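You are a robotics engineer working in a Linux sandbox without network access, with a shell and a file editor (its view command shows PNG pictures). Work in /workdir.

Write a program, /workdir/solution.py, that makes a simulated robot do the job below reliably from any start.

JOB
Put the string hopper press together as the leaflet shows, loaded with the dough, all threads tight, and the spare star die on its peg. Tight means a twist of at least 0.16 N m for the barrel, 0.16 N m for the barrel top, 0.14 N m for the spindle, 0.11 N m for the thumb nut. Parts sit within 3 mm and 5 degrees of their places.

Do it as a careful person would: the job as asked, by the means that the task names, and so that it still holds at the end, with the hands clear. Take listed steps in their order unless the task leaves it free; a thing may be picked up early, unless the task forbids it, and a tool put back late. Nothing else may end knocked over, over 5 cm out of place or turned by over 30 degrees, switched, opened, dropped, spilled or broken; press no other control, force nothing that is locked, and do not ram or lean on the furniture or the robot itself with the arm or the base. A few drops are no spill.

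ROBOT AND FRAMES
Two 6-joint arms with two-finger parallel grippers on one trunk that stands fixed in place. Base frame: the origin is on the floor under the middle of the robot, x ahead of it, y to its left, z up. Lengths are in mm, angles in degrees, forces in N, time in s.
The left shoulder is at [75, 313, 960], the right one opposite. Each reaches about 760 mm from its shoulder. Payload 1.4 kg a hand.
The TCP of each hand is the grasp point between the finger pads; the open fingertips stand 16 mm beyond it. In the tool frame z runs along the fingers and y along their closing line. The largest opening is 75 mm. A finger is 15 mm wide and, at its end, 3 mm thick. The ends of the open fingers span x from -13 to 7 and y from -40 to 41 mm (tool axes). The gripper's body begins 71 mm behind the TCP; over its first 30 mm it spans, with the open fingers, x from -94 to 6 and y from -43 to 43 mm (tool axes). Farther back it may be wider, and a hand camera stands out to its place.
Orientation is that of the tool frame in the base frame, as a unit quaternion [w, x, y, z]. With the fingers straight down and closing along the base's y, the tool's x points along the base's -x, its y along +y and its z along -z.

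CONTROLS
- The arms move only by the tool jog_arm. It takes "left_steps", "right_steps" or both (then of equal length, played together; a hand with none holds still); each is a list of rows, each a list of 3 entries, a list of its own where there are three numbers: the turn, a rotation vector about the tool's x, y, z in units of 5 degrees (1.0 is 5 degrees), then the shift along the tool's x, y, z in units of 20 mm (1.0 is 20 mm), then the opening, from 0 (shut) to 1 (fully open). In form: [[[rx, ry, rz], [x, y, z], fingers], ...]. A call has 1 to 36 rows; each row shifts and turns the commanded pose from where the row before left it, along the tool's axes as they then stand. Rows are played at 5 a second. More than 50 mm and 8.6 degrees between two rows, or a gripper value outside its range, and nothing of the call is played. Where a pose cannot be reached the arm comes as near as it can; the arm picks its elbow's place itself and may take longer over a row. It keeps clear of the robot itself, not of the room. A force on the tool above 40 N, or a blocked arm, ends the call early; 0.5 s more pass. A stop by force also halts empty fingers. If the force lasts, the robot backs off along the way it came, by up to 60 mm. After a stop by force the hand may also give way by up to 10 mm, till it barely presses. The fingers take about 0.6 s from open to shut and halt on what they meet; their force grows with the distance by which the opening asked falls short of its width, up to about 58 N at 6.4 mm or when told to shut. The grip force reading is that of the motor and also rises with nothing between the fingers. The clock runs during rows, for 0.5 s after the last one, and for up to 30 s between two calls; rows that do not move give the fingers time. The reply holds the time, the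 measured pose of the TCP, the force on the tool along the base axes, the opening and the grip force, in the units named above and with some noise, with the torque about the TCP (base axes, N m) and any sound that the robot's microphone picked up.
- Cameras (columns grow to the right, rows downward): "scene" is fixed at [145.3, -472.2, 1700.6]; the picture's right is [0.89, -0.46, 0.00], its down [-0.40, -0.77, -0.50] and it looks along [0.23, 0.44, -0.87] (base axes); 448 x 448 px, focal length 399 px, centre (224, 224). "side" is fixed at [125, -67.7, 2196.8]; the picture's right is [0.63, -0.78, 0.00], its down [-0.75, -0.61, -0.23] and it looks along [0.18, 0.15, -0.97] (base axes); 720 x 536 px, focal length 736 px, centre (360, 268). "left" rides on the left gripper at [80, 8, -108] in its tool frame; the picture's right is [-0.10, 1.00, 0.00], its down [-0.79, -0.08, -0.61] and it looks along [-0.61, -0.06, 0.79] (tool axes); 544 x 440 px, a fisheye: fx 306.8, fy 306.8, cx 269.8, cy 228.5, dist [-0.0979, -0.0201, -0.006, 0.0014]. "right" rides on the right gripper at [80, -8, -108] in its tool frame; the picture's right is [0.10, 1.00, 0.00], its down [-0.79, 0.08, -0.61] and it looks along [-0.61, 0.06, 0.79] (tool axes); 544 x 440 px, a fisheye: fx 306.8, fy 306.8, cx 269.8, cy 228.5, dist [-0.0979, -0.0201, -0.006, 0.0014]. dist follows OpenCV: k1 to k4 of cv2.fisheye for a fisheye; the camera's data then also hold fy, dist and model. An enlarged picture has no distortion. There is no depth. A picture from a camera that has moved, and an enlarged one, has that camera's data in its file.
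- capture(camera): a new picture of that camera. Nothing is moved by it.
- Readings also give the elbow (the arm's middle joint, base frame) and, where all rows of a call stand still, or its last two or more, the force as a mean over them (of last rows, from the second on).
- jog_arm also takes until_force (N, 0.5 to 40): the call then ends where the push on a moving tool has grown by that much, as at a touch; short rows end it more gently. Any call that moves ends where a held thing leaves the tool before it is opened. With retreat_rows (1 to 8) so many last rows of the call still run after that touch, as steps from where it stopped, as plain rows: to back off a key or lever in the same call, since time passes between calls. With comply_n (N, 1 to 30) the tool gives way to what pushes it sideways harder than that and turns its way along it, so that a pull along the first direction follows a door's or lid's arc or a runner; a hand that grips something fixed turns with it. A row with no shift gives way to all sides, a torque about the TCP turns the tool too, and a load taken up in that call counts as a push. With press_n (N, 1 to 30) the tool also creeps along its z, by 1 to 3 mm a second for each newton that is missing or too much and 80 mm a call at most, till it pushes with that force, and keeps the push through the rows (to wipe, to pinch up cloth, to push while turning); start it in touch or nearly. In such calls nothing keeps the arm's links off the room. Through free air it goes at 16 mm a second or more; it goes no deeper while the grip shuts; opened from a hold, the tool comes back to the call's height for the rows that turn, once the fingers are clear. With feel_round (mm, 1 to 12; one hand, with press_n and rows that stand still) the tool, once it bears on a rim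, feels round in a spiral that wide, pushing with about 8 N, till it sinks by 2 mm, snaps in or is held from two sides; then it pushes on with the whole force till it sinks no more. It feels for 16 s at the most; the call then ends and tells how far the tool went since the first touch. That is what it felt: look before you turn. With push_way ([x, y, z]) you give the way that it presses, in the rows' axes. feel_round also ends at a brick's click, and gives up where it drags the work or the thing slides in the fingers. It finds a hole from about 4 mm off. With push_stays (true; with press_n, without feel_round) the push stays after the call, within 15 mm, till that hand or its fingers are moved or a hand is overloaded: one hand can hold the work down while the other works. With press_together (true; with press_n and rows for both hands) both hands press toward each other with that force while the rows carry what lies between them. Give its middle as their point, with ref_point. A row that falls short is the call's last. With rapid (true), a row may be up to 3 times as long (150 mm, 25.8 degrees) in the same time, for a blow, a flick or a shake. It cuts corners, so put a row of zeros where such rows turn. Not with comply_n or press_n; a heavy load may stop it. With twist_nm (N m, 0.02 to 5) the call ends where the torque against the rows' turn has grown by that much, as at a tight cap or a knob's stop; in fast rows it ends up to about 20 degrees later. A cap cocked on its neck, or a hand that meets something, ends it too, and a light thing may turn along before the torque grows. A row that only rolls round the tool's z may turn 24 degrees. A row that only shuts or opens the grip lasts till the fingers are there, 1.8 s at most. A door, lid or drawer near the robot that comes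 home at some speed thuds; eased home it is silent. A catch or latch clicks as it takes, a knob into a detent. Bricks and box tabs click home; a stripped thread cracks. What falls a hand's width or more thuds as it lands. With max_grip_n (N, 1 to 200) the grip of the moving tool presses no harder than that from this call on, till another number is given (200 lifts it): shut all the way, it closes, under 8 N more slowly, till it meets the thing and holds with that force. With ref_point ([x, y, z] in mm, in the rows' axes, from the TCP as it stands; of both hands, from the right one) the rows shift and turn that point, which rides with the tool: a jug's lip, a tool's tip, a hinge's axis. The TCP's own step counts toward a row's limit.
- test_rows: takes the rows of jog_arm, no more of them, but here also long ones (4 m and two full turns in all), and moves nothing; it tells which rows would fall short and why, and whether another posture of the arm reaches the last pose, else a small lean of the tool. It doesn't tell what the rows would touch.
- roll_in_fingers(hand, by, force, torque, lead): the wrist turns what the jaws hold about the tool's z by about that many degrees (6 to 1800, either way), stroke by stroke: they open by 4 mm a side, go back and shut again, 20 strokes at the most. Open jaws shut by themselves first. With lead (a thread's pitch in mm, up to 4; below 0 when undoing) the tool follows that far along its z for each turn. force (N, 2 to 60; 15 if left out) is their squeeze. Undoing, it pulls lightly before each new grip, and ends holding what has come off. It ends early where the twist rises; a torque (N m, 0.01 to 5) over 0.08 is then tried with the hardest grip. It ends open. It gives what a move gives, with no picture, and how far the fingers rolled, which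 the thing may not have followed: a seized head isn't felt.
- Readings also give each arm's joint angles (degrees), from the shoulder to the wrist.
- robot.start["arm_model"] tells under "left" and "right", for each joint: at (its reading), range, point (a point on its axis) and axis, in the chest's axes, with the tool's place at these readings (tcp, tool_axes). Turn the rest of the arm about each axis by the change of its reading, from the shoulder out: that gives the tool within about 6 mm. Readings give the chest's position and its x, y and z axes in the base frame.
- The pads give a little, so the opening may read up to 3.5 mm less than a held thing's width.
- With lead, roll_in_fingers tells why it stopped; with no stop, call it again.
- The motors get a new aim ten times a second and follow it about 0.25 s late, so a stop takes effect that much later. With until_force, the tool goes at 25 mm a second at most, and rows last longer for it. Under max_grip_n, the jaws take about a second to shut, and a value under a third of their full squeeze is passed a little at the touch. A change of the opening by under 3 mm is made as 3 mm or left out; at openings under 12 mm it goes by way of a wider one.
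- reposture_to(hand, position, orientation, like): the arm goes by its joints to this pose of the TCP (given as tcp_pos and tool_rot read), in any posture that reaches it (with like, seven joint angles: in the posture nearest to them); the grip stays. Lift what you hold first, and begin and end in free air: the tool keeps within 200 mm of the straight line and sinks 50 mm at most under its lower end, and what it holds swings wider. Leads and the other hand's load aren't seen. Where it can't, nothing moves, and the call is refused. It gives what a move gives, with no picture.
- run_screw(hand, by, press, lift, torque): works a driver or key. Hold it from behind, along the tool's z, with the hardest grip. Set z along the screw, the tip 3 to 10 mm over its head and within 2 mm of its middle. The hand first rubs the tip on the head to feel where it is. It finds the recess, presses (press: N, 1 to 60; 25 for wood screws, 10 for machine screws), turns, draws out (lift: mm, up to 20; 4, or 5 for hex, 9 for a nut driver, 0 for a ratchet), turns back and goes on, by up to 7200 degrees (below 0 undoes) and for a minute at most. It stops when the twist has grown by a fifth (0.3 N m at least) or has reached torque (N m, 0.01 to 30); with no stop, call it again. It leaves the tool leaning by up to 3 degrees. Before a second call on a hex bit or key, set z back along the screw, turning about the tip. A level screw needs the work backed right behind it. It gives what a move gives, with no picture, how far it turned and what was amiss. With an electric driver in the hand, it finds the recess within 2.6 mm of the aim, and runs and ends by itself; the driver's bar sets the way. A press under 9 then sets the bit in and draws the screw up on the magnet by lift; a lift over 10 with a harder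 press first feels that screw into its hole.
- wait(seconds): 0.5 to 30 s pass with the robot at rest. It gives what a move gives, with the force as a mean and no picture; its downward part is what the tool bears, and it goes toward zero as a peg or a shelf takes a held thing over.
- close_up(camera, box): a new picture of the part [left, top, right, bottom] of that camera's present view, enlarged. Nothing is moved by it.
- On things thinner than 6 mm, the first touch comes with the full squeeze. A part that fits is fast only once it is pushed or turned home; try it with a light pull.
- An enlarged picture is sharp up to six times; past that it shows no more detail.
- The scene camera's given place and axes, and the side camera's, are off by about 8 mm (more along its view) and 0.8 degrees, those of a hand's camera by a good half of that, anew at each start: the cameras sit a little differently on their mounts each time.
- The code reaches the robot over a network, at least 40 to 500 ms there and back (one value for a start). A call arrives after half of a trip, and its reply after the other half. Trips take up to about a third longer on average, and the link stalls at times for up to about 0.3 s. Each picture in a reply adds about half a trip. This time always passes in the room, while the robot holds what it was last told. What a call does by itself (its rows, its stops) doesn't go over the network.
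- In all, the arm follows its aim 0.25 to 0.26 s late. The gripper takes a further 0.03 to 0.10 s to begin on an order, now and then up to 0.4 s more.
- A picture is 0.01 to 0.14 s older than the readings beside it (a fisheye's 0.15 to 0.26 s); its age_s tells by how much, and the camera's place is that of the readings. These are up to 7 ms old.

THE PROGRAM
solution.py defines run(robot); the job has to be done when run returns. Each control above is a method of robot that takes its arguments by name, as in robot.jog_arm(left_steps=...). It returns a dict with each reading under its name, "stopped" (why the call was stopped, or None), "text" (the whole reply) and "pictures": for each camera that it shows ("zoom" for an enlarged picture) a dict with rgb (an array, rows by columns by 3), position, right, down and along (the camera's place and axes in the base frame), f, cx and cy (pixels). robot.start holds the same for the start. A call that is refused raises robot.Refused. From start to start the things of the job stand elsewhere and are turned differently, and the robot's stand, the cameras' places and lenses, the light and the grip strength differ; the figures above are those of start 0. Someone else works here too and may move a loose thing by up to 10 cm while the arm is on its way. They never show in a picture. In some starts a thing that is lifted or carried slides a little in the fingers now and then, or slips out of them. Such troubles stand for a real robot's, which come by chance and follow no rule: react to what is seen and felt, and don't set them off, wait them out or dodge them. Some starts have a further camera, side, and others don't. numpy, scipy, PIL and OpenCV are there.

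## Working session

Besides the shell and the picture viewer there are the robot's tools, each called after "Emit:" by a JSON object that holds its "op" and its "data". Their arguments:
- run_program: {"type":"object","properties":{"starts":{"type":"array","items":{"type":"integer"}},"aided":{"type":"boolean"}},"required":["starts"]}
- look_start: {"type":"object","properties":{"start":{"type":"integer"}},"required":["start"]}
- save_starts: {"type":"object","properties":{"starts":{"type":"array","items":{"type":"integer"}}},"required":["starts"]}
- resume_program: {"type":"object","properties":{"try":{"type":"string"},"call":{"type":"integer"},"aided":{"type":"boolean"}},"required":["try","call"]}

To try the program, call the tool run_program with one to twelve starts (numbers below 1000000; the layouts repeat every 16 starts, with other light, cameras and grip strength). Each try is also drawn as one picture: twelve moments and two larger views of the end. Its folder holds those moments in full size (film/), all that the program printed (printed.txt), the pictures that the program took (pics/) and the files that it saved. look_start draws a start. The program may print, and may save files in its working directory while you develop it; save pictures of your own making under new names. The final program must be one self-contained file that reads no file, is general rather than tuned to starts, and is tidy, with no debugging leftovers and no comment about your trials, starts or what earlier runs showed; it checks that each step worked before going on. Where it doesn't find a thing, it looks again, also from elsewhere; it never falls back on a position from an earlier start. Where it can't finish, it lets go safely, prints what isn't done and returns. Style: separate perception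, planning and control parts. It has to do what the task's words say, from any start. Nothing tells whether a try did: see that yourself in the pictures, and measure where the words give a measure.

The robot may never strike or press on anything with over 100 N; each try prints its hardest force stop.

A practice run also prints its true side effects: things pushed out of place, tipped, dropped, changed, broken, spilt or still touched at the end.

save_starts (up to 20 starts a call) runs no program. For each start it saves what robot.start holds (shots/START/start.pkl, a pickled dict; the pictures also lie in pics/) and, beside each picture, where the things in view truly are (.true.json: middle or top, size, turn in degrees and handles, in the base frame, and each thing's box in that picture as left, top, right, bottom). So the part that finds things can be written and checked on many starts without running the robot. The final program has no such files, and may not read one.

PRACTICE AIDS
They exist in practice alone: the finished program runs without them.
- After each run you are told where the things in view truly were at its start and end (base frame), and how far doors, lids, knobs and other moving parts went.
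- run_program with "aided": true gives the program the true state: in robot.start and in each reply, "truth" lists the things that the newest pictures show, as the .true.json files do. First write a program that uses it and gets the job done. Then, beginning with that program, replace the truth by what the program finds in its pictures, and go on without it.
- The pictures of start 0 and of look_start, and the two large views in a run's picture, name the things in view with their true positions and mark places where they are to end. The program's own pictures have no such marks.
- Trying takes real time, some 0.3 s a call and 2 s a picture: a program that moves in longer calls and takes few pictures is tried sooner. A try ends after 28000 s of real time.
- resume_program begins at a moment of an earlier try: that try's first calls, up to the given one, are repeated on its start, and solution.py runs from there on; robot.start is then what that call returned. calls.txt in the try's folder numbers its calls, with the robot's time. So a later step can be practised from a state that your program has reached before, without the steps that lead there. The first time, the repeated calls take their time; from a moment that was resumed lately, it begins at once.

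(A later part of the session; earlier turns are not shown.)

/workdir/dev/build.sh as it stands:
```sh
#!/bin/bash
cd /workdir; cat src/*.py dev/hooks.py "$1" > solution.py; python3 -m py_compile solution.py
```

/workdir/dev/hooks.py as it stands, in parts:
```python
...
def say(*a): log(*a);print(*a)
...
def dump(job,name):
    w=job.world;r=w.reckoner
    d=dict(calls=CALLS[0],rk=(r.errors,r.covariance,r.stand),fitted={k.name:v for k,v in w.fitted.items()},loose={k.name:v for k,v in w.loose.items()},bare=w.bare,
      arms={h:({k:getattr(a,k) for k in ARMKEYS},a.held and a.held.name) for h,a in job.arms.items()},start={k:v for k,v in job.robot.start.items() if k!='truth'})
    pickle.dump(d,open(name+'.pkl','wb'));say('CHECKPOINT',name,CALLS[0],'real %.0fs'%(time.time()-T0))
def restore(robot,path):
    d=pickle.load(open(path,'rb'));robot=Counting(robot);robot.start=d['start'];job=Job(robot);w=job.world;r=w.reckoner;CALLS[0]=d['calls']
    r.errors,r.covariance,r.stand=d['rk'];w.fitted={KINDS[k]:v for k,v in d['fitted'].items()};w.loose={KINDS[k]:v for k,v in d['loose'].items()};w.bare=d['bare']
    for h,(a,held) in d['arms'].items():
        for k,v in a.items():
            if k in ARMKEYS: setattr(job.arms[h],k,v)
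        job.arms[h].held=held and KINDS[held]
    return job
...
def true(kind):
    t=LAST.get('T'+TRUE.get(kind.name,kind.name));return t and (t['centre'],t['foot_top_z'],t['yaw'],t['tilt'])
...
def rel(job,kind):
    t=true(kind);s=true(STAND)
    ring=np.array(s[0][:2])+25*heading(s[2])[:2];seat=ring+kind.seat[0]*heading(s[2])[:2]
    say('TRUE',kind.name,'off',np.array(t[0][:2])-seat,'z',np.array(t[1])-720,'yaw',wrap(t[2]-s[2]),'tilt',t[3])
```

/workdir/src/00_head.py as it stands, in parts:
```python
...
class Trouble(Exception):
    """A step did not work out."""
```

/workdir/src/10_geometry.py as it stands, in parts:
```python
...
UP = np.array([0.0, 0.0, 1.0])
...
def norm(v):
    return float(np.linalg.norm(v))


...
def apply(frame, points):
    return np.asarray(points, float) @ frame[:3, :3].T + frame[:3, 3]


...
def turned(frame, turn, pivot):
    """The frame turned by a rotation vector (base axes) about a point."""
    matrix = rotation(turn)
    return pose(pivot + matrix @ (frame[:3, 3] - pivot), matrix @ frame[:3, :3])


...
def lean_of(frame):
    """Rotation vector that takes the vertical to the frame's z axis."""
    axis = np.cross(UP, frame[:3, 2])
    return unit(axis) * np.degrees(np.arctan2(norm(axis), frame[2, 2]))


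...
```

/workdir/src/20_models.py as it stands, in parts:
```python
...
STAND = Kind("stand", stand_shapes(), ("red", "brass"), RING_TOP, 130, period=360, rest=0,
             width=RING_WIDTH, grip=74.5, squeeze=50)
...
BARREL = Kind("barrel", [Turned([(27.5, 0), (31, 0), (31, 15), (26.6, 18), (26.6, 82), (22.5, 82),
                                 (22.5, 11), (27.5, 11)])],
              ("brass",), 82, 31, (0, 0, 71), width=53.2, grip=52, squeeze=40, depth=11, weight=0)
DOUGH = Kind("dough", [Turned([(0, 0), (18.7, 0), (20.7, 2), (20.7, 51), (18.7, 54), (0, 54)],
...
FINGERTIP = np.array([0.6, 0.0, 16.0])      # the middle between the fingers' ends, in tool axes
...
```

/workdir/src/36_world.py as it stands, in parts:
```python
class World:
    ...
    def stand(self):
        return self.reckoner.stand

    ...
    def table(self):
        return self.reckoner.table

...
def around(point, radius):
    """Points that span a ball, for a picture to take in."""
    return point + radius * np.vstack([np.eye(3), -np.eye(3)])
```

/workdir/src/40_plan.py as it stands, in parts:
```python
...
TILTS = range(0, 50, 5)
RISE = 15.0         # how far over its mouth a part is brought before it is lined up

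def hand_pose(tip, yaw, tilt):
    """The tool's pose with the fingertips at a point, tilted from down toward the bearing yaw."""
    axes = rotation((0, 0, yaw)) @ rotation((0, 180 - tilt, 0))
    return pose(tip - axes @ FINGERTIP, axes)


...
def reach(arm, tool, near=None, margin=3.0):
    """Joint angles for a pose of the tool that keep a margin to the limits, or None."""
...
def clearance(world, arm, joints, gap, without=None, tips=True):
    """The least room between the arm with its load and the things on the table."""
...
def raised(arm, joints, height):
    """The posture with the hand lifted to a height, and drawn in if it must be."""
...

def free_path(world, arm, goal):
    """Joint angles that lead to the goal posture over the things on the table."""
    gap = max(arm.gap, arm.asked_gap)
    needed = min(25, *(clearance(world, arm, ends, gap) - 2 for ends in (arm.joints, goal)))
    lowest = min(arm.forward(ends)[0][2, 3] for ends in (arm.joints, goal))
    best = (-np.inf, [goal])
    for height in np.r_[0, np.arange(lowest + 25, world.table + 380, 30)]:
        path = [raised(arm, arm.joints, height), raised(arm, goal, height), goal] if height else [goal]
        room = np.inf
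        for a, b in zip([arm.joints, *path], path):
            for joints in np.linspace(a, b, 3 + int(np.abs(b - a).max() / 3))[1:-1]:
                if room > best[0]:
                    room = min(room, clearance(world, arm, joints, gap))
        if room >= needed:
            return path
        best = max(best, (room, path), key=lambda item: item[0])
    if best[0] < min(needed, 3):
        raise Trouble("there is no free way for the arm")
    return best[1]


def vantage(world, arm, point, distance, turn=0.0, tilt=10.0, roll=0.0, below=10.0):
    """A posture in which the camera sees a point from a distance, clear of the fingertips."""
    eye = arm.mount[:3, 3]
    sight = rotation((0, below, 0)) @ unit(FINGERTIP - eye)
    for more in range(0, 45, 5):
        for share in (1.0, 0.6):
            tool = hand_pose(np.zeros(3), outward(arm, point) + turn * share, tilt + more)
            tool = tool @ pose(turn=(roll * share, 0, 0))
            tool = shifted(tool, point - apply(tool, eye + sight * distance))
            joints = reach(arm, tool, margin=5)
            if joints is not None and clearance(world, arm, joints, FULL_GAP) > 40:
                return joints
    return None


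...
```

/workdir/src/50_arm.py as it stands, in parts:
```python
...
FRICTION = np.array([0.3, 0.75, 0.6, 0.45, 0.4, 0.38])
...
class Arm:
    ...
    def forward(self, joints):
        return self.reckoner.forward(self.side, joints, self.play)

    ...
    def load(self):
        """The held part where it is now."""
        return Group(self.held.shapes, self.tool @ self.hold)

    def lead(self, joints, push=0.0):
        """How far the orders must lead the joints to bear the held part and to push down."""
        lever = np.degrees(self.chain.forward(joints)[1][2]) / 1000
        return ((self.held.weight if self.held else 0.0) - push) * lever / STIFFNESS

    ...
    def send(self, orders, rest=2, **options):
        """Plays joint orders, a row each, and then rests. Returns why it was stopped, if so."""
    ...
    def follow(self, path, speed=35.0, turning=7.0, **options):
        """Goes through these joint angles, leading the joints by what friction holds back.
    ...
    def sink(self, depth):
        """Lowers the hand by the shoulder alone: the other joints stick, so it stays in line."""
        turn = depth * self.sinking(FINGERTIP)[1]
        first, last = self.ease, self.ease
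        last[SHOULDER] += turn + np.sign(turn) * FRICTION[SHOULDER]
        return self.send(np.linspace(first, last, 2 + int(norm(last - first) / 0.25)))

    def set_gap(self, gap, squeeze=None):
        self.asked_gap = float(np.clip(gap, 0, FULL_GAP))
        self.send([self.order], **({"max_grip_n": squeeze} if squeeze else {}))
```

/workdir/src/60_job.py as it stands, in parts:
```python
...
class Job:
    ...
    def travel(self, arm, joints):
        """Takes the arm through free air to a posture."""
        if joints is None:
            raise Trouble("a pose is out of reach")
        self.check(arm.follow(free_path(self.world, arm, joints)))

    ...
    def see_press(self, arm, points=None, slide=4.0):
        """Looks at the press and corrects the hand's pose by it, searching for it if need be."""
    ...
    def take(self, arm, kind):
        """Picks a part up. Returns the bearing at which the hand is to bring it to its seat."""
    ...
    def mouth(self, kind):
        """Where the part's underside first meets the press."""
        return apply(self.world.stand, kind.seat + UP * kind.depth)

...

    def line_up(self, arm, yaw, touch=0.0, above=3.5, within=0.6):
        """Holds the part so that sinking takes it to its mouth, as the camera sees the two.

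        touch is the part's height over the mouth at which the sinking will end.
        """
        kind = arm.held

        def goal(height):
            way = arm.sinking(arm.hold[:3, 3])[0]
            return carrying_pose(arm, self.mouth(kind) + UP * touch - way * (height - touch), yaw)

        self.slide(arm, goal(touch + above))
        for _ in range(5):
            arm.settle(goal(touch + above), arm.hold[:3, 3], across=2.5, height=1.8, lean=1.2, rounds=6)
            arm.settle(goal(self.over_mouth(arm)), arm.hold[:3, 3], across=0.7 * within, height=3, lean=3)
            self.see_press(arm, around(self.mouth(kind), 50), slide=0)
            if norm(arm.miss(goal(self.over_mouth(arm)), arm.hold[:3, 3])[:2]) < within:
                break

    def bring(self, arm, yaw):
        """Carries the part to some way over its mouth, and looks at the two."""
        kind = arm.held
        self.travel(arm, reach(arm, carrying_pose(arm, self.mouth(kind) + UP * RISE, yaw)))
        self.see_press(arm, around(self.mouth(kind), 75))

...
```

```bash
cd /workdir; grep -v "fit fit_hold" runs/019_start0/dev.log | cut -c1-175 | sed -n '8,200p' | awk -F'[][]' '$2>=76'
```

```text
[76] l settle<take t136 tip [436.3 321.9 733. ] lag [-0.11  0.68 -0.06 -0.1   0.63  0.12] gap 68.9 f [-1.9 -0.1  1.5] m [-0.02, -0.01, -0.02]
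[77] l settle<take t137 tip [432.5 322.3 734.1] lag [-0.08  0.1  -0.12 -0.14  0.73  0.04] gap 68.9 f [-3.5  0.3 -0.6] m [-0.03, -0.05, 0.02]
[78] l settle<take t138 tip [434.  321.3 734. ] lag [-0.18  0.62  0.06 -0.82  0.13  0.05] gap 68.9 f [-0.9  0.1  1.3] m [0.02, 0.08, -0.01]
[79] l settle<take t139 tip [434.4 322.3 733.7] lag [-0.17  0.87  0.02 -0.61  0.42  0.06] gap 68.9 f [-2.   0.1  2.3] m [-0.08, 0.06, -0.02]
[80] l settle<take t140 tip [434.7 323.  733.3] lag [-0.11  0.78  0.28 -0.66  0.32  0.01] gap 68.9 f [0.7 0.7 0.5] m [-0.05, 0.0, 0.05]
[81] fit fix_part sup 0.90 d [ 0.32 -0.51  0.28  0.38 -0.08 -0.  ] sd [0.07 0.02 0.11 0.14 0.13 0.01]
[82] l set_gap<take t143 tip [434.5 322.3 732.8] lag [-0.17  0.75  0.19 -0.55  0.44  0.06] gap 45.7 f [-1.7 -0.   1.8] m [-0.07, 0.03, 0.01]
[83] l follow<slide t145 tip [431.6 321.3 748.1] lag [-0.09 -1.31 -0.02 -0.18  0.07 -0.08] gap 45.7 f [ 1.6  0.4 -4.5] m [0.03, -0.12, -0.02]
[84] l follow<travel t149 tip [359.2  64.2 805.4] lag [ 0.32 -1.1  -0.35  0.1   0.59 -0.03] gap 45.7 f [ 1.4 -0.9 -3.4] m [-0.05, -0.04, -0.01]
[85] fit fix_hand sup 0.96 d [-1.07  0.14  0.48 -0.01  0.18 -0.04] sd [0.06 0.06 0.11 0.05 0.05 0.05]
[86] l follow<slide t151 tip [361.6  58.  803.7] lag [ 0.26  0.44 -0.16 -0.53  0.79  0.05] gap 45.7 f [-2.6  2.9 -0.5] m [-0.02, 0.05, 0.03]
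[87] l settle<line_up t152 tip [362.   58.4 804.3] lag [ 0.03  0.11 -0.03 -0.5   0.6  -0.11] gap 45.7 f [-1.5  1.4 -0.5] m [-0.03, 0.05, -0.02]
[88] l settle<line_up t153 tip [362.2  58.6 804.2] lag [ 0.07  0.09 -0.03 -0.61  0.71 -0.08] gap 45.7 f [-3.1  2.7 -0.9] m [-0.03, 0.06, 0.03]
[89] l settle<line_up t154 tip [364.6  57.4 804. ] lag [ 0.02  0.03  0.11 -0.34  0.49 -0.13] gap 45.7 f [ 0.8  0.4 -1.1] m [0.02, 0.06, -0.02]
[90] l settle<line_up t155 tip [363.2  58.1 804.2] lag [ 0.07  0.13 -0.05  0.52  0.22  0.03] gap 45.7 f [ 1.  -0.3 -0.4] m [-0.05, -0.03, -0.01]
[91] l settle<line_up t156 tip [363.3  58.2 804.2] lag [ 0.09  0.12 -0.05  0.41  0.39  0.04] gap 45.7 f [ 0.1 -0.8  0.3] m [-0.03, -0.03, 0.0]
[92] l settle<line_up t157 tip [362.1  59.1 804.3] lag [-0.03  0.06 -0.01  0.16  0.27 -0.02] gap 45.7 f [-1.1  1.6 -0.9] m [-0.05, -0.02, -0.04]
[93] l settle<line_up t158 tip [362.7  59.  804.2] lag [ 0.04  0.14 -0.12 -0.26  0.42  0.  ] gap 45.7 f [-1.3  0.6 -1.7] m [0.0, 0.03, -0.02]
[94] l settle<line_up t159 tip [362.7  58.4 804.2] lag [ 0.08  0.14 -0.11 -0.37  0.22 -0.07] gap 45.7 f [ 0.9 -1.9  0.2] m [0.07, 0.06, -0.04]
[95] l settle<line_up t160 tip [362.2  59.1 804.5] lag [ 0.03  0.14 -0.07 -0.23  0.25 -0.01] gap 45.7 f [ 1.  -0.2 -1. ] m [0.0, 0.05, 0.0]
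[96] l settle<line_up t162 tip [362.2  59.2 804.3] lag [ 0.04  0.13 -0.11 -0.5   0.34  0.  ] gap 45.7 f [-1.6  1.3 -0.3] m [-0.01, 0.05, 0.01]
[97] l settle<line_up t163 tip [364.7  58.  804.3] lag [ 0.2   0.2  -0.1  -0.13  0.15  0.04] gap 45.7 f [ 4.7 -3.8 -0.8] m [0.02, 0.03, 0.03]
[98] l settle<line_up t164 tip [361.9  57.6 804.3] lag [ 0.05  0.06  0.02  0.09 -0.12 -0.1 ] gap 45.7 f [-1.3  0.1 -0.3] m [-0.01, -0.06, 0.01]
[99] fit fix_hand sup 0.91 d [-0.63 -0.13 -0.37 -0.04  0.14  0.12] sd [0.09 0.05 0.1  0.03 0.05 0.07]
[100] l settle<line_up t165 tip [363.   57.6 804.9] lag [-0.07  0.    0.07 -0.36  0.27  0.08] gap 45.7 f [-1.3  1.5 -1.3] m [-0.06, 0.03, -0.02]
[101] l settle<line_up t166 tip [362.9  58.  805.1] lag [-0.08  0.05  0.02 -0.04  0.37  0.04] gap 45.7 f [ 2.5 -1.1 -0.1] m [-0.07, 0.02, -0.02]
[102] fit fix_hand sup 0.91 d [ 0.68 -0.18  0.29  0.03 -0.11 -0.02] sd [0.07 0.05 0.09 0.03 0.05 0.05]
[103] l settle<line_up t168 tip [362.3  57.6 804.6] lag [ 0.07 -0.   -0.04 -0.37  0.54  0.07] gap 45.7 f [-1.8  0.6 -1.3] m [-0.02, 0.04, -0.01]
[104] l settle<line_up t169 tip [362.3  57.5 804.6] lag [ 0.06 -0.02 -0.01 -0.44  0.38  0.06] gap 45.7 f [-1.2  1.6 -1.3] m [-0.03, 0.0, 0.04]
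[105] l settle<line_up t170 tip [362.4  57.7 804.6] lag [ 0.09 -0.01 -0.03 -0.56  0.56  0.08] gap 45.7 f [-3.3  1.  -0.2] m [0.0, 0.01, 0.0]
[106] l settle<line_up t171 tip [363.6  55.8 804.7] lag [-0.02 -0.05  0.14 -0.38 -0.04  0.01] gap 45.7 f [ 1.5  0.2 -1.3] m [0.03, -0.03, 0.01]
[107] l settle<line_up t172 tip [361.6  58.  805. ] lag [-0.02  0.05 -0.09  0.17  0.41  0.02] gap 45.7 f [-2.4  0.8 -1.3] m [-0.09, 0.01, 0.01]
[108] l settle<line_up t173 tip [362.5  57.9 805. ] lag [ 0.09  0.03 -0.01 -0.53  0.48 -0.02] gap 45.7 f [-1.3  1.3 -0.7] m [-0.03, 0.07, 0.0]
[109] l settle<line_up t174 tip [362.1  56.9 805.1] lag [ 0.02  0.11 -0.1  -0.4   0.18  0.06] gap 45.7 f [ 3.9 -2.8 -1.8] m [0.05, 0.06, -0.03]
[110] l settle<line_up t175 tip [362.   57.9 805.5] lag [ 0.08 -0.12  0.28 -0.54  0.46 -0.03] gap 45.7 f [-4.6  4.9 -1.3] m [-0.03, -0.06, 0.02]
[111] l settle<line_up t176 tip [362.4  57.7 805.6] lag [ 0.08 -0.1   0.29 -0.43  0.48 -0.03] gap 45.7 f [-2.   0.5 -1.4] m [-0.03, -0.03, 0.0]
[112] l settle<line_up t177 tip [361.8  57.  805.3] lag [-0.05 -0.11  0.22 -0.49 -0.   -0.01] gap 45.7 f [-2.6  2.5 -1. ] m [-0.01, -0.02, 0.0]
[113] l settle<line_up t178 tip [362.8  57.2 805.5] lag [-0.02 -0.04  0.18 -0.28  0.43  0.02] gap 45.7 f [ 1.6 -0.6 -0.4] m [-0.04, 0.01, -0.01]
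[114] fit fix_hand sup 0.90 d [ 0.1  -0.45  0.14 -0.03 -0.03 -0.04] sd [0.08 0.05 0.1  0.03 0.04 0.05]
[114] brass die touch 0.7227874078035939 lean [ 0.39 -0.28  0.  ] off [ 1.46 -1.27  6.34]
[115] l sink<run t182 tip [360.5  59.1 800.8] lag [-0.    1.   -0.06 -0.1   0.07  0.01] gap 45.7 f [0.4 0.1 1.6] m [-0.04, -0.04, -0.01]
[116] fit fix_hand sup 0.91 d [-0.09 -0.09  0.11 -0.05  0.   -0.02] sd [0.07 0.05 0.09 0.03 0.04 0.05]
[116] off [-0.54  0.23  1.86] [ 0.39 -0.03  0.  ]
[117] l set_gap<let_go t184 tip [359.9  59.7 800.3] lag [-0.01  0.78  0.12 -0.42  0.07 -0.03] gap 54.7 f [-4.   3.4  0.8] m [-0.01, -0.02, 0.02]
[118] l follow<slide t186 tip [359.2  60.4 827.9] lag [ 0.06 -0.97 -0.57  0.34  0.11  0.06] gap 54.7 f [ 0.6 -0.4 -3.1] m [-0.01, -0.03, 0.01]
[119] fit fix_hand sup 0.84 d [-0.5   0.27 -0.21 -0.05  0.12  0.04] sd [0.09 0.05 0.08 0.03 0.06 0.05]
[119] TRUE brass die off [-1.    0.56] z [79. 82.] yaw 47.0 tilt 0
[120] l follow<travel t190 tip [301.9 413.3 947.8] lag [-0.29 -0.82  0.6  -0.11 -0.1   0.26] gap 54.7 f [4.3 1.  0.9] m [0.04, -0.02, -0.06]
[120] CHECKPOINT dies 120 real 105s
[121] r follow<travel t194 tip [554.  -87.3 818.2] lag [ 0.11  1.41 -1.35  0.78  0.22 -0.22] gap 75.1 f [-7.2 -3.4 -0.1] m [0.06, 0.04, 0.03]
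[122] fit fix_part sup 0.97 d [ 0.51 -0.44  1.88  0.01 -0.27  0.  ] sd [0.08 0.07 0.14 0.07 0.07 0.01]
[123] r settle<take t196 tip [551.4 -90.5 817.8] lag [ 0.03 -0.06  0.11  0.25  0.4  -0.03] gap 75.1 f [-0.4 -0.8 -0.2] m [0.08, -0.03, 0.02]
[124] r follow<slide t198 tip [550.9 -91.  773.3] lag [ 0.06  1.04  0.13 -0.26  0.08 -0.25] gap 75.1 f [ 1.  -0.1  2.3] m [-0.06, 0.06, -0.02]
[125] r settle<take t199 tip [552.3 -90.6 771.6] lag [ 0.    0.66 -0.37  0.18 -0.06  0.03] gap 75.1 f [ 0.2 -0.1 -0.1] m [0.0, 0.02, 0.03]
[126] fit fix_part sup 0.97 d [-0.15 -0.5   0.51 -0.04 -0.22  0.  ] sd [0.06 0.06 0.08 0.05 0.06 0.01]
[127] r set_gap<take t202 tip [553.2 -90.3 772.3] lag [ 0.03  0.77 -0.45  0.39 -0.   -0.07] gap 52.4 f [-5.  -2.3  0.6] m [0.08, -0.1, 0.01]
[128] r follow<slide t204 tip [547.2 -92.8 781.2] lag [-0.01 -1.58 -0.54 -0.37  0.    0.08] gap 52.4 f [-5.5 -2.1 -4.7] m [0.04, -0.07, -0.02]
[129] r follow<travel t207 tip [401.1  33.8 851.6] lag [ 2.6  -2.08 -0.2   2.46 -7.16  1.47] gap 52.4 f [11.6  0.7 -4.2] m [-0.06, -0.3, -0.03]
[130] fit fix_hand sup 0.95 d [-3.67  2.53  2.39  0.32  0.54  0.76] sd [0.06 0.1  0.17 0.07 0.07 0.09]
[130] yaw 49.971201794294025 50.091126429228034 [46.79 43.41 69.36 50.   95.68 -1.86]
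[131] r follow<slide t210 tip [413.7  41.7 869. ] lag [ 0.32 -0.1  -1.28  0.1  -0.01  0.14] gap 52.4 f [-7.5 -8.5 -4.8] m [-0.01, -0.11, 0.07]
[132] r follow<slide t212 tip [405.5  31.5 852.9] lag [-0.02  0.6   1.06  0.12  0.01 -0.03] gap 52.2 f [4.7 4.5 4.1] m [0.02, 0.13, -0.04]
[133] r follow<slide t214 tip [414.4  42.2 872.7] lag [ 0.02  0.39 -2.1   0.5  -0.11  0.07] gap 52.2 f [-8.  -8.9 -5.5] m [0.06, -0.07, 0.02]
[134] r follow<slide t216 tip [404.   30.9 853. ] lag [ 0.08  0.19  1.21 -0.37  0.31 -0.16] gap 52.2 f [6.4 7.1 4.5] m [0.0, 0.14, -0.01]
[134] CHECKPOINT barrel 134 real 137s
```

```bash
cd /workdir; python3 - <<'E'
p='src/40_plan.py';s=open(p).read()
a=s.index("def free_path");b=s.index("def vantage")
s=s[:a]+'''def free_path(world, arm, goal):
    """Joint angles that lead to the goal posture over the things on the table.

    Near its two ends, which may lie close to something, the path needs less room.
    """
    gap = max(arm.gap, arm.asked_gap)
    ends = np.array([arm.forward(joints)[0][:3, 3] for joints in (arm.joints, goal)])
    rooms = np.array([clearance(world, arm, joints, gap) - 2 for joints in (arm.joints, goal)])

    def spare_room(joints):
        aside = np.linalg.norm(arm.forward(joints)[0][:2, 3] - ends[:, :2], axis=1)
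        return clearance(world, arm, joints, gap) - min(TRAVEL_ROOM, *(rooms + 0.6 * aside))

    best = (-np.inf, [goal])
    for height in np.r_[0, np.arange(ends[:, 2].min() + 25, world.table + 380, 25)]:
        path = [raised(arm, arm.joints, height), raised(arm, goal, height), goal] if height else [goal]
        spare = np.inf
        for a, b in zip([arm.joints, *path], path):
            for joints in np.linspace(a, b, 3 + int(np.abs(b - a).max() / 2.5))[1:-1]:
                if spare > best[0]:
                    spare = min(spare, spare_room(joints))
        if spare >= 0:
            return path
        best = max(best, (spare, path), key=lambda item: item[0])
    if best[0] < 12 - TRAVEL_ROOM:
        raise Trouble("there is no free way for the arm")
    return best[1]


'''+s[b:]
s=s.replace("RISE = 15.0 ","TRAVEL_ROOM = 30.0\nRISE = 20.0 ")
open(p,'w').write(s)
p='src/60_job.py';s=open(p).read()
s=s.replace("above=3.5, within=0.6","above=3.5, within=0.8").replace("across=0.7 * within","across=0.75 * within")
open(p,'w').write(s)
E
cat > dev/x3.py <<'E'
@guarded
def run(robot):
    job=restore(robot,'/workdir/runs/019_start0/dies.pkl');w=job.world
    a=job.arms['right'];k=BARREL
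    def lags():
        q=reach(a,hand_pose(np.array([380,-120,940.]),30,10));job.travel(a,q);L=[]
        for s in (1,-1)*4:
            a.follow([q+s*np.array([3,3,4,4,4,4])*(1+.1*len(L))]);L.append(a.order-a.joints)
        L=np.array(L);say('centre',L.mean(0),'half',(L[::2].mean(0)-L[1::2].mean(0))/2,'sd',L[::2].std(0),'lever',np.degrees(a.chain.forward(q)[1][2])/1000)
    lags();yaw=job.take(a,k);lags();job.bring(a,yaw)
    job.line_up(a,yaw);say(k.name,'lean',lean_of(a.load().pose),'off',a.load().position-job.mouth(k))
    dump(job,'barrel');rel(job,k)
    for i in range(3):
        a.sink(7);job.see_press(a,around(job.mouth(k),50));say('off',a.load().position-job.mouth(k),lean_of(a.load().pose));rel(job,k)
    dump(job,'barrel2')
E
dev/build.sh dev/x3.py
```

```text
(no output)
```

Emit:
{"op": "resume_program", "data": {"try": "019_start0", "call": 120, "aided": true}}

```text
start 0: the program ran to its end; ended at 331 s after 103 calls; force stops 0; side effects: press barrel is still touched; picture: runs/020_start0/film.png
truly, at the start (base frame, mm): press stand middle [520.0, 114.0, 761.0], turned 172.0 degrees; brass die middle [444.0, 320.0, 735.0], turned -93.0 degrees; star die middle [449.0, 424.0, 735.0], turned -93.0 degrees; dough roll middle [569.0, 418.0, 751.0], turned -93.0 degrees; piston middle [403.0, -112.0, 736.0], turned -83.0 degrees; cross handle middle [483.0, -152.0, 731.0], turned -83.0 degrees; barrel middle [556.0, -93.0, 765.0], turned -83.0 degrees; barrel top middle [590.0, 335.0, 742.0], turned -64.0 degrees; spindle middle [569.0, -197.0, 769.0], turned -83.0 degrees; thumb nut middle [416.0, -216.0, 736.0], turned -83.0 degrees; yellow t-shirt middle [532.0, 700.0, 742.0], its own corners (two of the hem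, then the upper outer ends) [[481.0, 676.0, 723.0], [536.0, 706.0, 722.0], [565.0, 638.0, 721.0], [488.0, 815.0, 721.0]], the middle of its top edge [578.0, 735.0, 722.0], 22% lying open; parts tray middle [512.0, 376.0, 727.0], turned -93.0 degrees; parts tray middle [484.0, -162.0, 733.0], turned -83.0 degrees
truly, at the end (base frame, mm): press stand middle [395.0, 57.0, 761.0], turned 179.0 degrees; brass die middle [369.0, 58.0, 800.0], turned -134.0 degrees; star die middle [458.0, 56.0, 741.0], turned -139.0 degrees; dough roll middle [569.0, 418.0, 751.0], turned -93.0 degrees; piston middle [403.0, -112.0, 736.0], turned -83.0 degrees; cross handle middle [483.0, -152.0, 731.0], turned -83.0 degrees; barrel middle [370.0, 58.0, 837.0], turned -52.0 degrees; barrel top middle [590.0, 335.0, 742.0], turned -64.0 degrees; spindle middle [569.0, -197.0, 769.0], turned -83.0 degrees; thumb nut middle [416.0, -216.0, 736.0], turned -83.0 degrees; parts tray middle [484.0, -162.0, 733.0], turned -83.0 degrees; parts tray middle [512.0, 376.0, 727.0], turned -93.0 degrees; yellow t-shirt middle [532.0, 700.0, 742.0], its own corners (two of the hem, then the upper outer ends) [[481.0, 676.0, 723.0], [536.0, 706.0, 722.0], [565.0, 638.0, 721.0], [488.0, 815.0, 721.0]], the middle of its top edge [578.0, 735.0, 722.0], 22% lying open; leaflet middle [816.0, 53.0, 853.0], turned -89.0 degrees
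centre [-0.05 -0.06 -0.02 -0.06  0.06  0.13] half [0.26 0.83 0.29 0.44 0.41 0.37] sd [0.09 0.08 0.11 0.05 0.08 0.08] lever [ 0.   -0.35 -0.26 -0.   -0.    0.  ]
centre [ 0.02 -0.91 -0.6  -0.06  0.14  0.14] half [0.3  0.86 0.63 1.29 0.64 0.29] sd [0.04 0.07 0.16 0.2  0.05 0.03] lever [ 0.   -0.35 -0.26 -0.   -0.    0.  ]
barrel lean [ 0.12 -0.41  0.  ] off [ 0.59  0.61 -4.46]
CHECKPOINT barrel 217 real 227s
TRUE barrel off [-1.   -0.44] z [ 79. 162.] yaw 129.0 tilt 0
off [ 0.7   1.17 -7.66] [ 0.07 -0.02  0.  ]
TRUE barrel off [-0.    0.56] z [ 76. 158.] yaw 129.0 tilt 0
off [ 0.48  1.03 -7.19] [ 0.2  -0.12  0.  ]
TRUE barrel off [-0.    0.56] z [ 76. 158.] yaw 129.0 tilt 0
off [ 0.42  0.98 -7.04] [ 0.28 -0.06  0.  ]
TRUE barrel off [-0.    0.56] z [ 76. 158.] yaw 129.0 tilt 0
CHECKPOINT barrel2 223 real 245s
```

```bash
cd /workdir; sed -i 's/depth=11, weight=0)/depth=11, weight=3.3)/' src/20_models.py; cat > dev/x6.py <<'E'
def tr(a,k):
    r=LAST['jog_arm'];t=true(k);s=true(STAND)
    return 'z %s yaw %d tilt %d stand %d lag6 %.2f mz %.2f fz %.1f'%(t[1][1],t[2],t[3],s[2],(a.order-a.joints)[5],r[a.side+'_moment'][2],r[a.side+'_contact_force'][2])
def spin(job,a,base,a0,a1,push,step=8,**o):
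    c=job.world.stand[:3,3];n=1+int(abs(a1-a0)/step);q=a.joints;P=[]
    for an in np.linspace(a0,a1,n+1):
        q=reach(a,turned(base,UP*an,c),q,.5);P.append(q)
    P=np.array(P);ways=np.tanh(np.diff(P,axis=0)/.4)
    return a.send([q+a.lead(q,push)+FRICTION*w for q,w in zip(P[1:],ways)],**o)
@guarded
def run(robot):
    job=restore(robot,'/workdir/runs/020_start0/barrel2.pkl');w=job.world
    a=job.arms['right'];k=BARREL;c=w.stand[:3,3]
    base=a.tool
    say('range',[an for an in range(-150,151,10) if reach(a,turned(base,UP*an,c),a.joints) is not None])
    an=0;first=True
    for stroke in range(7):
        for i in range(3 if first else 6):
            spin(job,a,base,an,an-30,4);an-=30;say(stroke,an,tr(a,k),'tip',apply(a.tool,FINGERTIP)[2].round(1))
            if abs(LAST['jog_arm']['right_moment'][2])>.4: dump(job,'tight');return
        first=False
        spin(job,a,base,an,an,0);a.held=None;spin(job,a,base,an,an,0);a.set_gap(k.width+12);spin(job,a,base,an,90,0);an=90;a.set_gap(0,40);say('regrip',tr(a,k))
E
dev/build.sh dev/x6.py
```

```text
(no output)
```

Emit:
{"op": "resume_program", "data": {"try": "020_start0", "call": 223, "aided": true}}

```text
start 0: the program ran to its end; ended at 470 s after 67 calls; force stops 0; side effects: press barrel is still touched; picture: runs/021_start0/film.png
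truly, at the start (base frame, mm): press stand middle [520.0, 114.0, 761.0], turned 172.0 degrees; brass die middle [444.0, 320.0, 735.0], turned -93.0 degrees; star die middle [449.0, 424.0, 735.0], turned -93.0 degrees; dough roll middle [569.0, 418.0, 751.0], turned -93.0 degrees; piston middle [403.0, -112.0, 736.0], turned -83.0 degrees; cross handle middle [483.0, -152.0, 731.0], turned -83.0 degrees; barrel middle [556.0, -93.0, 765.0], turned -83.0 degrees; barrel top middle [590.0, 335.0, 742.0], turned -64.0 degrees; spindle middle [569.0, -197.0, 769.0], turned -83.0 degrees; thumb nut middle [416.0, -216.0, 736.0], turned -83.0 degrees; yellow t-shirt middle [532.0, 700.0, 742.0], its own corners (two of the hem, then the upper outer ends) [[481.0, 676.0, 723.0], [536.0, 706.0, 722.0], [565.0, 638.0, 721.0], [488.0, 815.0, 721.0]], the middle of its top edge [578.0, 735.0, 722.0], 22% lying open; parts tray middle [512.0, 376.0, 727.0], turned -93.0 degrees; parts tray middle [484.0, -162.0, 733.0], turned -83.0 degrees
truly, at the end (base frame, mm): press stand middle [383.0, 45.0, 761.0], turned 165.0 degrees; brass die middle [358.0, 51.0, 800.0], turned -148.0 degrees; star die middle [444.0, 29.0, 741.0], turned -153.0 degrees; dough roll middle [569.0, 418.0, 751.0], turned -93.0 degrees; piston middle [403.0, -112.0, 736.0], turned -83.0 degrees; cross handle middle [483.0, -152.0, 731.0], turned -83.0 degrees; barrel middle [359.0, 51.0, 831.0], turned -65.0 degrees; barrel top middle [590.0, 335.0, 742.0], turned -64.0 degrees; spindle middle [569.0, -197.0, 769.0], turned -83.0 degrees; thumb nut middle [416.0, -216.0, 736.0], turned -83.0 degrees; parts tray middle [484.0, -162.0, 733.0], turned -83.0 degrees; parts tray middle [512.0, 376.0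, 727.0], turned -93.0 degrees; yellow t-shirt middle [532.0, 700.0, 742.0], its own corners (two of the hem, then the upper outer ends) [[481.0, 676.0, 723.0], [536.0, 706.0, 722.0], [565.0, 638.0, 721.0], [488.0, 815.0, 721.0]], the middle of its top edge [578.0, 735.0, 722.0], 22% lying open
1.6 tip 835.5
1 -90 z 877.0 yaw 39 tilt 0 stand 179 lag6 0.51 mz 0.06 fz 2.9 tip 835.4
regrip z 877.0 yaw 39 tilt 0 stand 179 lag6 -0.24 mz -0.02 fz -0.6
2 60 z 877.0 yaw 9 tilt 0 stand 179 lag6 0.55 mz 0.11 fz 0.2 tip 835.9
2 30 z 876.0 yaw -21 tilt 0 stand 179 lag6 0.73 mz 0.11 fz 1.3 tip 836.1
2 0 z 876.0 yaw -51 tilt 0 stand 179 lag6 0.43 mz 0.10 fz 2.0 tip 836.0
2 -30 z 876.0 yaw -81 tilt 0 stand 179 lag6 0.33 mz 0.07 fz 0.7 tip 835.6
2 -60 z 876.0 yaw -111 tilt 0 stand 179 lag6 0.33 mz 0.11 fz 2.7 tip 835.3
2 -90 z 876.0 yaw -141 tilt 0 stand 179 lag6 0.61 mz 0.12 fz 1.0 tip 834.8
regrip z 876.0 yaw -141 tilt 0 stand 179 lag6 -0.60 mz 0.00 fz -0.7
3 60 z 876.0 yaw -171 tilt 0 stand 179 lag6 0.28 mz 0.09 fz 2.4 tip 836.5
3 30 z 875.0 yaw 159 tilt 0 stand 179 lag6 0.52 mz 0.08 fz 0.1 tip 836.7
3 0 z 875.0 yaw 129 tilt 0 stand 179 lag6 0.55 mz 0.11 fz 1.3 tip 836.6
3 -30 z 875.0 yaw 99 tilt 0 stand 179 lag6 0.47 mz 0.09 fz 1.9 tip 836.4
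3 -60 z 875.0 yaw 69 tilt 0 stand 179 lag6 0.40 mz 0.03 fz 2.0 tip 836.0
3 -90 z 875.0 yaw 39 tilt 0 stand 179 lag6 0.13 mz 0.04 fz 1.9 tip 835.3
regrip z 875.0 yaw 39 tilt 0 stand 179 lag6 -0.30 mz -0.04 fz -0.5
4 60 z 875.0 yaw 9 tilt 0 stand 179 lag6 0.71 mz 0.11 fz 0.7 tip 836.8
4 30 z 874.0 yaw -21 tilt 0 stand 179 lag6 0.55 mz 0.09 fz 1.9 tip 836.8
4 0 z 874.0 yaw -51 tilt 0 stand 179 lag6 0.48 mz 0.11 fz 0.5 tip 836.4
4 -30 z 874.0 yaw -81 tilt 0 stand 179 lag6 0.64 mz 0.07 fz 1.3 tip 836.2
4 -60 z 874.0 yaw -111 tilt 0 stand 179 lag6 0.38 mz 0.12 fz 2.3 tip 836.1
4 -90 z 874.0 yaw -141 tilt 0 stand 179 lag6 0.40 mz 0.09 fz 1.9 tip 835.8
regrip z 874.0 yaw -141 tilt 0 stand 179 lag6 -0.25 mz 0.02 fz 0.2
5 60 z 874.0 yaw -171 tilt 0 stand 179 lag6 0.61 mz 0.08 fz 0.8 tip 836.8
5 30 z 873.0 yaw 159 tilt 0 stand 179 lag6 0.36 mz 0.13 fz 0.9 tip 836.7
5 0 z 873.0 yaw 129 tilt 0 stand 179 lag6 0.54 mz 0.09 fz 1.9 tip 836.7
5 -30 z 873.0 yaw 99 tilt 0 stand 179 lag6 0.48 mz 0.10 fz 2.3 tip 836.6
5 -60 z 873.0 yaw 69 tilt 0 stand 179 lag6 0.35 mz 0.12 fz 2.4 tip 836.1
5 -90 z 873.0 yaw 39 tilt 0 stand 179 lag6 0.15 mz 0.12 fz 2.0 tip 835.9
regrip z 873.0 yaw 39 tilt 0 stand 179 lag6 -0.61 mz -0.11 fz -0.3
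6 60 z 873.0 yaw 9 tilt 0 stand 179 lag6 0.51 mz 0.10 fz 0.7 tip 836.8
6 30 z 872.0 yaw -21 tilt 0 stand 179 lag6 0.49 mz 0.10 fz 1.4 tip 836.1
6 0 z 872.0 yaw -49 tilt 0 stand 179 lag6 1.97 mz 0.39 fz 0.3 tip 836.2
6 -30 z 872.0 yaw -65 tilt 0 stand 165 lag6 2.84 mz 0.51 fz 1.0 tip 835.8
CHECKPOINT tight 290 real 334s
```

```bash
cd /workdir; head -12 runs/021_start0/printed.txt | cut -c1-250; grep TEXT runs/021_start0/dev.log | cut -c1-300 | head; tail -5 runs/021_start0/dev.log | cut -c1-200; python3 -c "
import pickle;d=pickle.load(open('runs/021_start0/tight.pkl','rb'));print(d['start']['arm_model']['right']['range']);print(d['start'].keys())"
cat > dev/x6.py <<'E'
def tr(a,k):
    r=LAST['jog_arm'];t=true(k);s=true(STAND)
    return 'z %s yaw %d tilt %d stand %d lag6 %.2f mz %.2f fz %.1f'%(t[1][1],t[2],t[3],s[2],(a.order-a.joints)[5],r[a.side+'_moment'][2],r[a.side+'_contact_force'][2])
def spin(job,a,base,a0,a1,push,step=8,**o):
    c=job.world.stand[:3,3];n=1+int(abs(a1-a0)/step);q=a.joints;P=[]
    for an in np.linspace(a0,a1,n+1):
        q=reach(a,turned(base,UP*an,c),q,.5);P.append(q)
    P=np.array(P);ways=np.tanh(np.diff(P,axis=0)/.4)
    return a.send([q+a.lead(q,push)+FRICTION*w for q,w in zip(P[1:],ways)],**o)
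@guarded
def run(robot):
    job=restore(robot,'/workdir/runs/020_start0/barrel2.pkl');w=job.world
    a=job.arms['right'];k=BARREL;c=w.stand[:3,3]
    base=a.tool;a.held=None
    an=0
    for stroke in range(8):
        st=spin(job,a,base,an,-90,2,twist_nm=.15);an=-90;say(stroke,st,tr(a,k))
        if st: break
        a.set_gap(k.width+12);spin(job,a,base,an,90,0);an=90;a.set_gap(0,40)
        if stroke==5: dump(job,'last')
    say(LAST['jog_arm']['text'][:900]);j=a.joints.copy()
    a.send([a.order],rest=4);say(tr(a,k),a.joints-j)
    a.set_gap(k.width+12);say(tr(a,k),a.joints-j)
    for d in (3,-3,3,-3):
        a.follow([j+np.array([0,-2,0,0,0,0])+np.array([0,0,0,0,0,d*3])]);say(a.order-a.joints)
E
dev/build.sh dev/x6.py
```

```text
range [-110, -100, -90, -80, -70, -60, -50, -40, -30, -20, -10, 0, 10, 20, 30, 40, 50, 60, 70, 80, 90, 100, 110]
0 -30 z 878.0 yaw -81 tilt 0 stand 179 lag6 0.48 mz 0.08 fz 0.0 tip 843.3
0 -60 z 878.0 yaw -111 tilt 0 stand 179 lag6 0.36 mz 0.09 fz 2.4 tip 843.1
0 -90 z 878.0 yaw -141 tilt 0 stand 179 lag6 0.39 mz 0.11 fz 0.9 tip 842.9
regrip z 878.0 yaw -141 tilt 0 stand 179 lag6 -0.50 mz -0.05 fz 0.5
1 60 z 878.0 yaw -171 tilt 0 stand 179 lag6 0.76 mz 0.08 fz 0.1 tip 835.9
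1 30 z 877.0 yaw 159 tilt 0 stand 179 lag6 0.74 mz 0.11 fz 0.3 tip 835.6
1 0 z 877.0 yaw 129 tilt 0 stand 179 lag6 0.67 mz 0.09 fz 1.3 tip 835.8
1 -30 z 877.0 yaw 99 tilt 0 stand 179 lag6 0.37 mz 0.11 fz 3.1 tip 835.9
1 -60 z 877.0 yaw 69 tilt 0 stand 179 lag6 0.27 mz 0.08 fz 1.6 tip 835.5
1 -90 z 877.0 yaw 39 tilt 0 stand 179 lag6 0.51 mz 0.06 fz 2.9 tip 835.4
regrip z 877.0 yaw 39 tilt 0 stand 179 lag6 -0.24 mz -0.02 fz -0.6
[289] r spin<run t468 tip [360.8  59.4 836.2] lag [-0.35  0.48  0.66  0.26  0.61  1.97] gap 51.8 f [-0.9 -3.4  0.6] m [0.02, 0.41, 0.39]
[289] 6 0 z 872.0 yaw -49 tilt 0 stand 179 lag6 1.97 mz 0.39 fz 0.3 tip 836.2
[290] r spin<run t470 tip [353.4  53.2 835.8] lag [-0.34  0.33  0.66 -0.94  1.55  2.84] gap 52.7 f [-0.6 -3.2  0.6] m [0.45, 0.28, 0.51]
[290] 6 -30 z 872.0 yaw -65 tilt 0 stand 165 lag6 2.84 mz 0.51 fz 1.0 tip 835.8
[290] CHECKPOINT tight 290 real 334s
[[-148.0, 173.0], [-88.0, 118.0], [0.0, 0.0], [2.0, 175.0], [-88.0, 88.0], [2.0, 178.0], [-118.0, 118.0]]
dict_keys(['stopped', 'text', 'clock', 'left_tcp_pos', 'left_tool_rot', 'left_contact_force', 'left_moment', 'left_finger_gap', 'left_grip_force', 'left_joint angles', 'left_elbow', 'right_tcp_pos', 'right_tool_rot', 'right_contact_force', 'right_moment', 'right_finger_gap', 'right_grip_force', 'right_joint angles', 'right_elbow', 'chest position', 'chest axes', 'pictures', 'arm_model'])
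```

Emit:
{"op": "resume_program", "data": {"try": "020_start0", "call": 223, "aided": true}}

```text
start 0: the program ran to its end; ended at 450 s after 31 calls; force stops 0; side effects: press barrel is still touched; picture: runs/022_start0/film.png
truly, at the start (base frame, mm): press stand middle [520.0, 114.0, 761.0], turned 172.0 degrees; brass die middle [444.0, 320.0, 735.0], turned -93.0 degrees; star die middle [449.0, 424.0, 735.0], turned -93.0 degrees; dough roll middle [569.0, 418.0, 751.0], turned -93.0 degrees; piston middle [403.0, -112.0, 736.0], turned -83.0 degrees; cross handle middle [483.0, -152.0, 731.0], turned -83.0 degrees; barrel middle [556.0, -93.0, 765.0], turned -83.0 degrees; barrel top middle [590.0, 335.0, 742.0], turned -64.0 degrees; spindle middle [569.0, -197.0, 769.0], turned -83.0 degrees; thumb nut middle [416.0, -216.0, 736.0], turned -83.0 degrees; yellow t-shirt middle [532.0, 700.0, 742.0], its own corners (two of the hem, then the upper outer ends) [[481.0, 676.0, 723.0], [536.0, 706.0, 722.0], [565.0, 638.0, 721.0], [488.0, 815.0, 721.0]], the middle of its top edge [578.0, 735.0, 722.0], 22% lying open; parts tray middle [512.0, 376.0, 727.0], turned -93.0 degrees; parts tray middle [484.0, -162.0, 733.0], turned -83.0 degrees
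truly, at the end (base frame, mm): press stand middle [394.0, 57.0, 761.0], turned 179.0 degrees; star die middle [458.0, 56.0, 741.0], turned -139.0 degrees; dough roll middle [569.0, 418.0, 751.0], turned -93.0 degrees; piston middle [403.0, -112.0, 736.0], turned -83.0 degrees; cross handle middle [483.0, -152.0, 731.0], turned -83.0 degrees; barrel middle [369.0, 58.0, 831.0], turned -40.0 degrees; barrel top middle [590.0, 335.0, 742.0], turned -64.0 degrees; spindle middle [569.0, -197.0, 769.0], turned -83.0 degrees; thumb nut middle [416.0, -216.0, 736.0], turned -83.0 degrees; parts tray middle [484.0, -162.0, 733.0], turned -83.0 degrees; parts tray middle [512.0, 376.0, 727.0], turned -93.0 degrees; yellow t-shirt middle [532.0, 700.0, 742.0], its own corners (two of the hem, then the upper outer ends) [[481.0, 676.0, 723.0], [536.0, 706.0, 722.0], [565.0, 638.0, 721.0], [488.0, 815.0, 721.0]], the middle of its top edge [578.0, 735.0, 722.0], 22% lying open; leaflet middle [816.0, 53.0, 853.0], turned -89.0 degrees
0 None z 878.0 yaw -142 tilt 0 stand 179 lag6 0.31 mz 0.07 fz 2.4
1 None z 877.0 yaw 39 tilt 0 stand 179 lag6 0.18 mz 0.09 fz 0.0
2 None z 876.0 yaw -141 tilt 0 stand 179 lag6 0.59 mz 0.06 fz -0.6
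3 None z 875.0 yaw 40 tilt 0 stand 179 lag6 0.35 mz 0.05 fz 0.0
4 None z 874.0 yaw -141 tilt 0 stand 179 lag6 0.03 mz 0.10 fz -0.5
5 None z 873.0 yaw 39 tilt 0 stand 179 lag6 0.53 mz 0.08 fz 0.2
CHECKPOINT last 247 real 137s
6 stopped in row 12 (right hand): the torque grew by the amount asked; the commanded pose is now the measured one z 872.0 yaw -40 tilt 0 stand 179 lag6 0.00 mz -0.14 fz -0.9
clock: 438.6
left_tcp_pos: [305.4, 415.1, 965.3]
left_tool_rot: [0.094, -0.196, 0.976, 0.011]
left_contact_force: [-0.1, 0.9, 0.6]
left_moment: [0.0, -0.03, 0.01]
left_finger_gap: 54.7
left_grip_force: 0.1
left_joint angles: [-25.5, -0.6, 0.0, 107.6, 62.2, 88.6, -2.6]
left_elbow: [76.0, 307.1, 1224.0]
right_tcp_pos: [366.6, 59.4, 857.0]
right_tool_rot: [0.07, -0.509, 0.856, 0.054]
right_contact_force: [-0.3, 0.4, -0.9]
right_moment: [-0.08, -0.16, -0.14]
right_finger_gap: 51.8
right_grip_force: 34.3
right_joint angles: [49.5, 50.6, 0.0, 59.0, 60.8, 86.8, -11.6]
right_elbow: [205.9, -129.9, 1127.0]
right joints allow a turn about the tool's z of: [130.0, -100.0]
chest position: [0.1, 0.1, 959.9]
chest axes: [[1.0, 0.0, 0.0], [0.0, 1.0, 0.0], [0.0, 0.0, 1.0]]
stopped in row 12 (right hand): the torque grew by the amount asked; the commanded pose is now the measured one
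z 872.0 yaw -40 tilt 0 stand 179 lag6 0.01 mz -0.09 fz 0.7 [-0.01 -0.02  0.06 -0.04 -0.   -0.01]
z 872.0 yaw -40 tilt 0 stand 179 lag6 -0.11 mz -0.05 fz 0.1 [-0.04  0.    0.02 -0.02  0.01  0.11]
[-0.   -1.16 -0.03 -0.08 -0.14  0.87]
[-0.13 -1.1   0.15 -0.15  0.14 -0.26]
[-0.06 -0.95  0.    0.06  0.08  1.12]
[-0.03 -0.95 -0.22 -0.03  0.18 -0.04]
```

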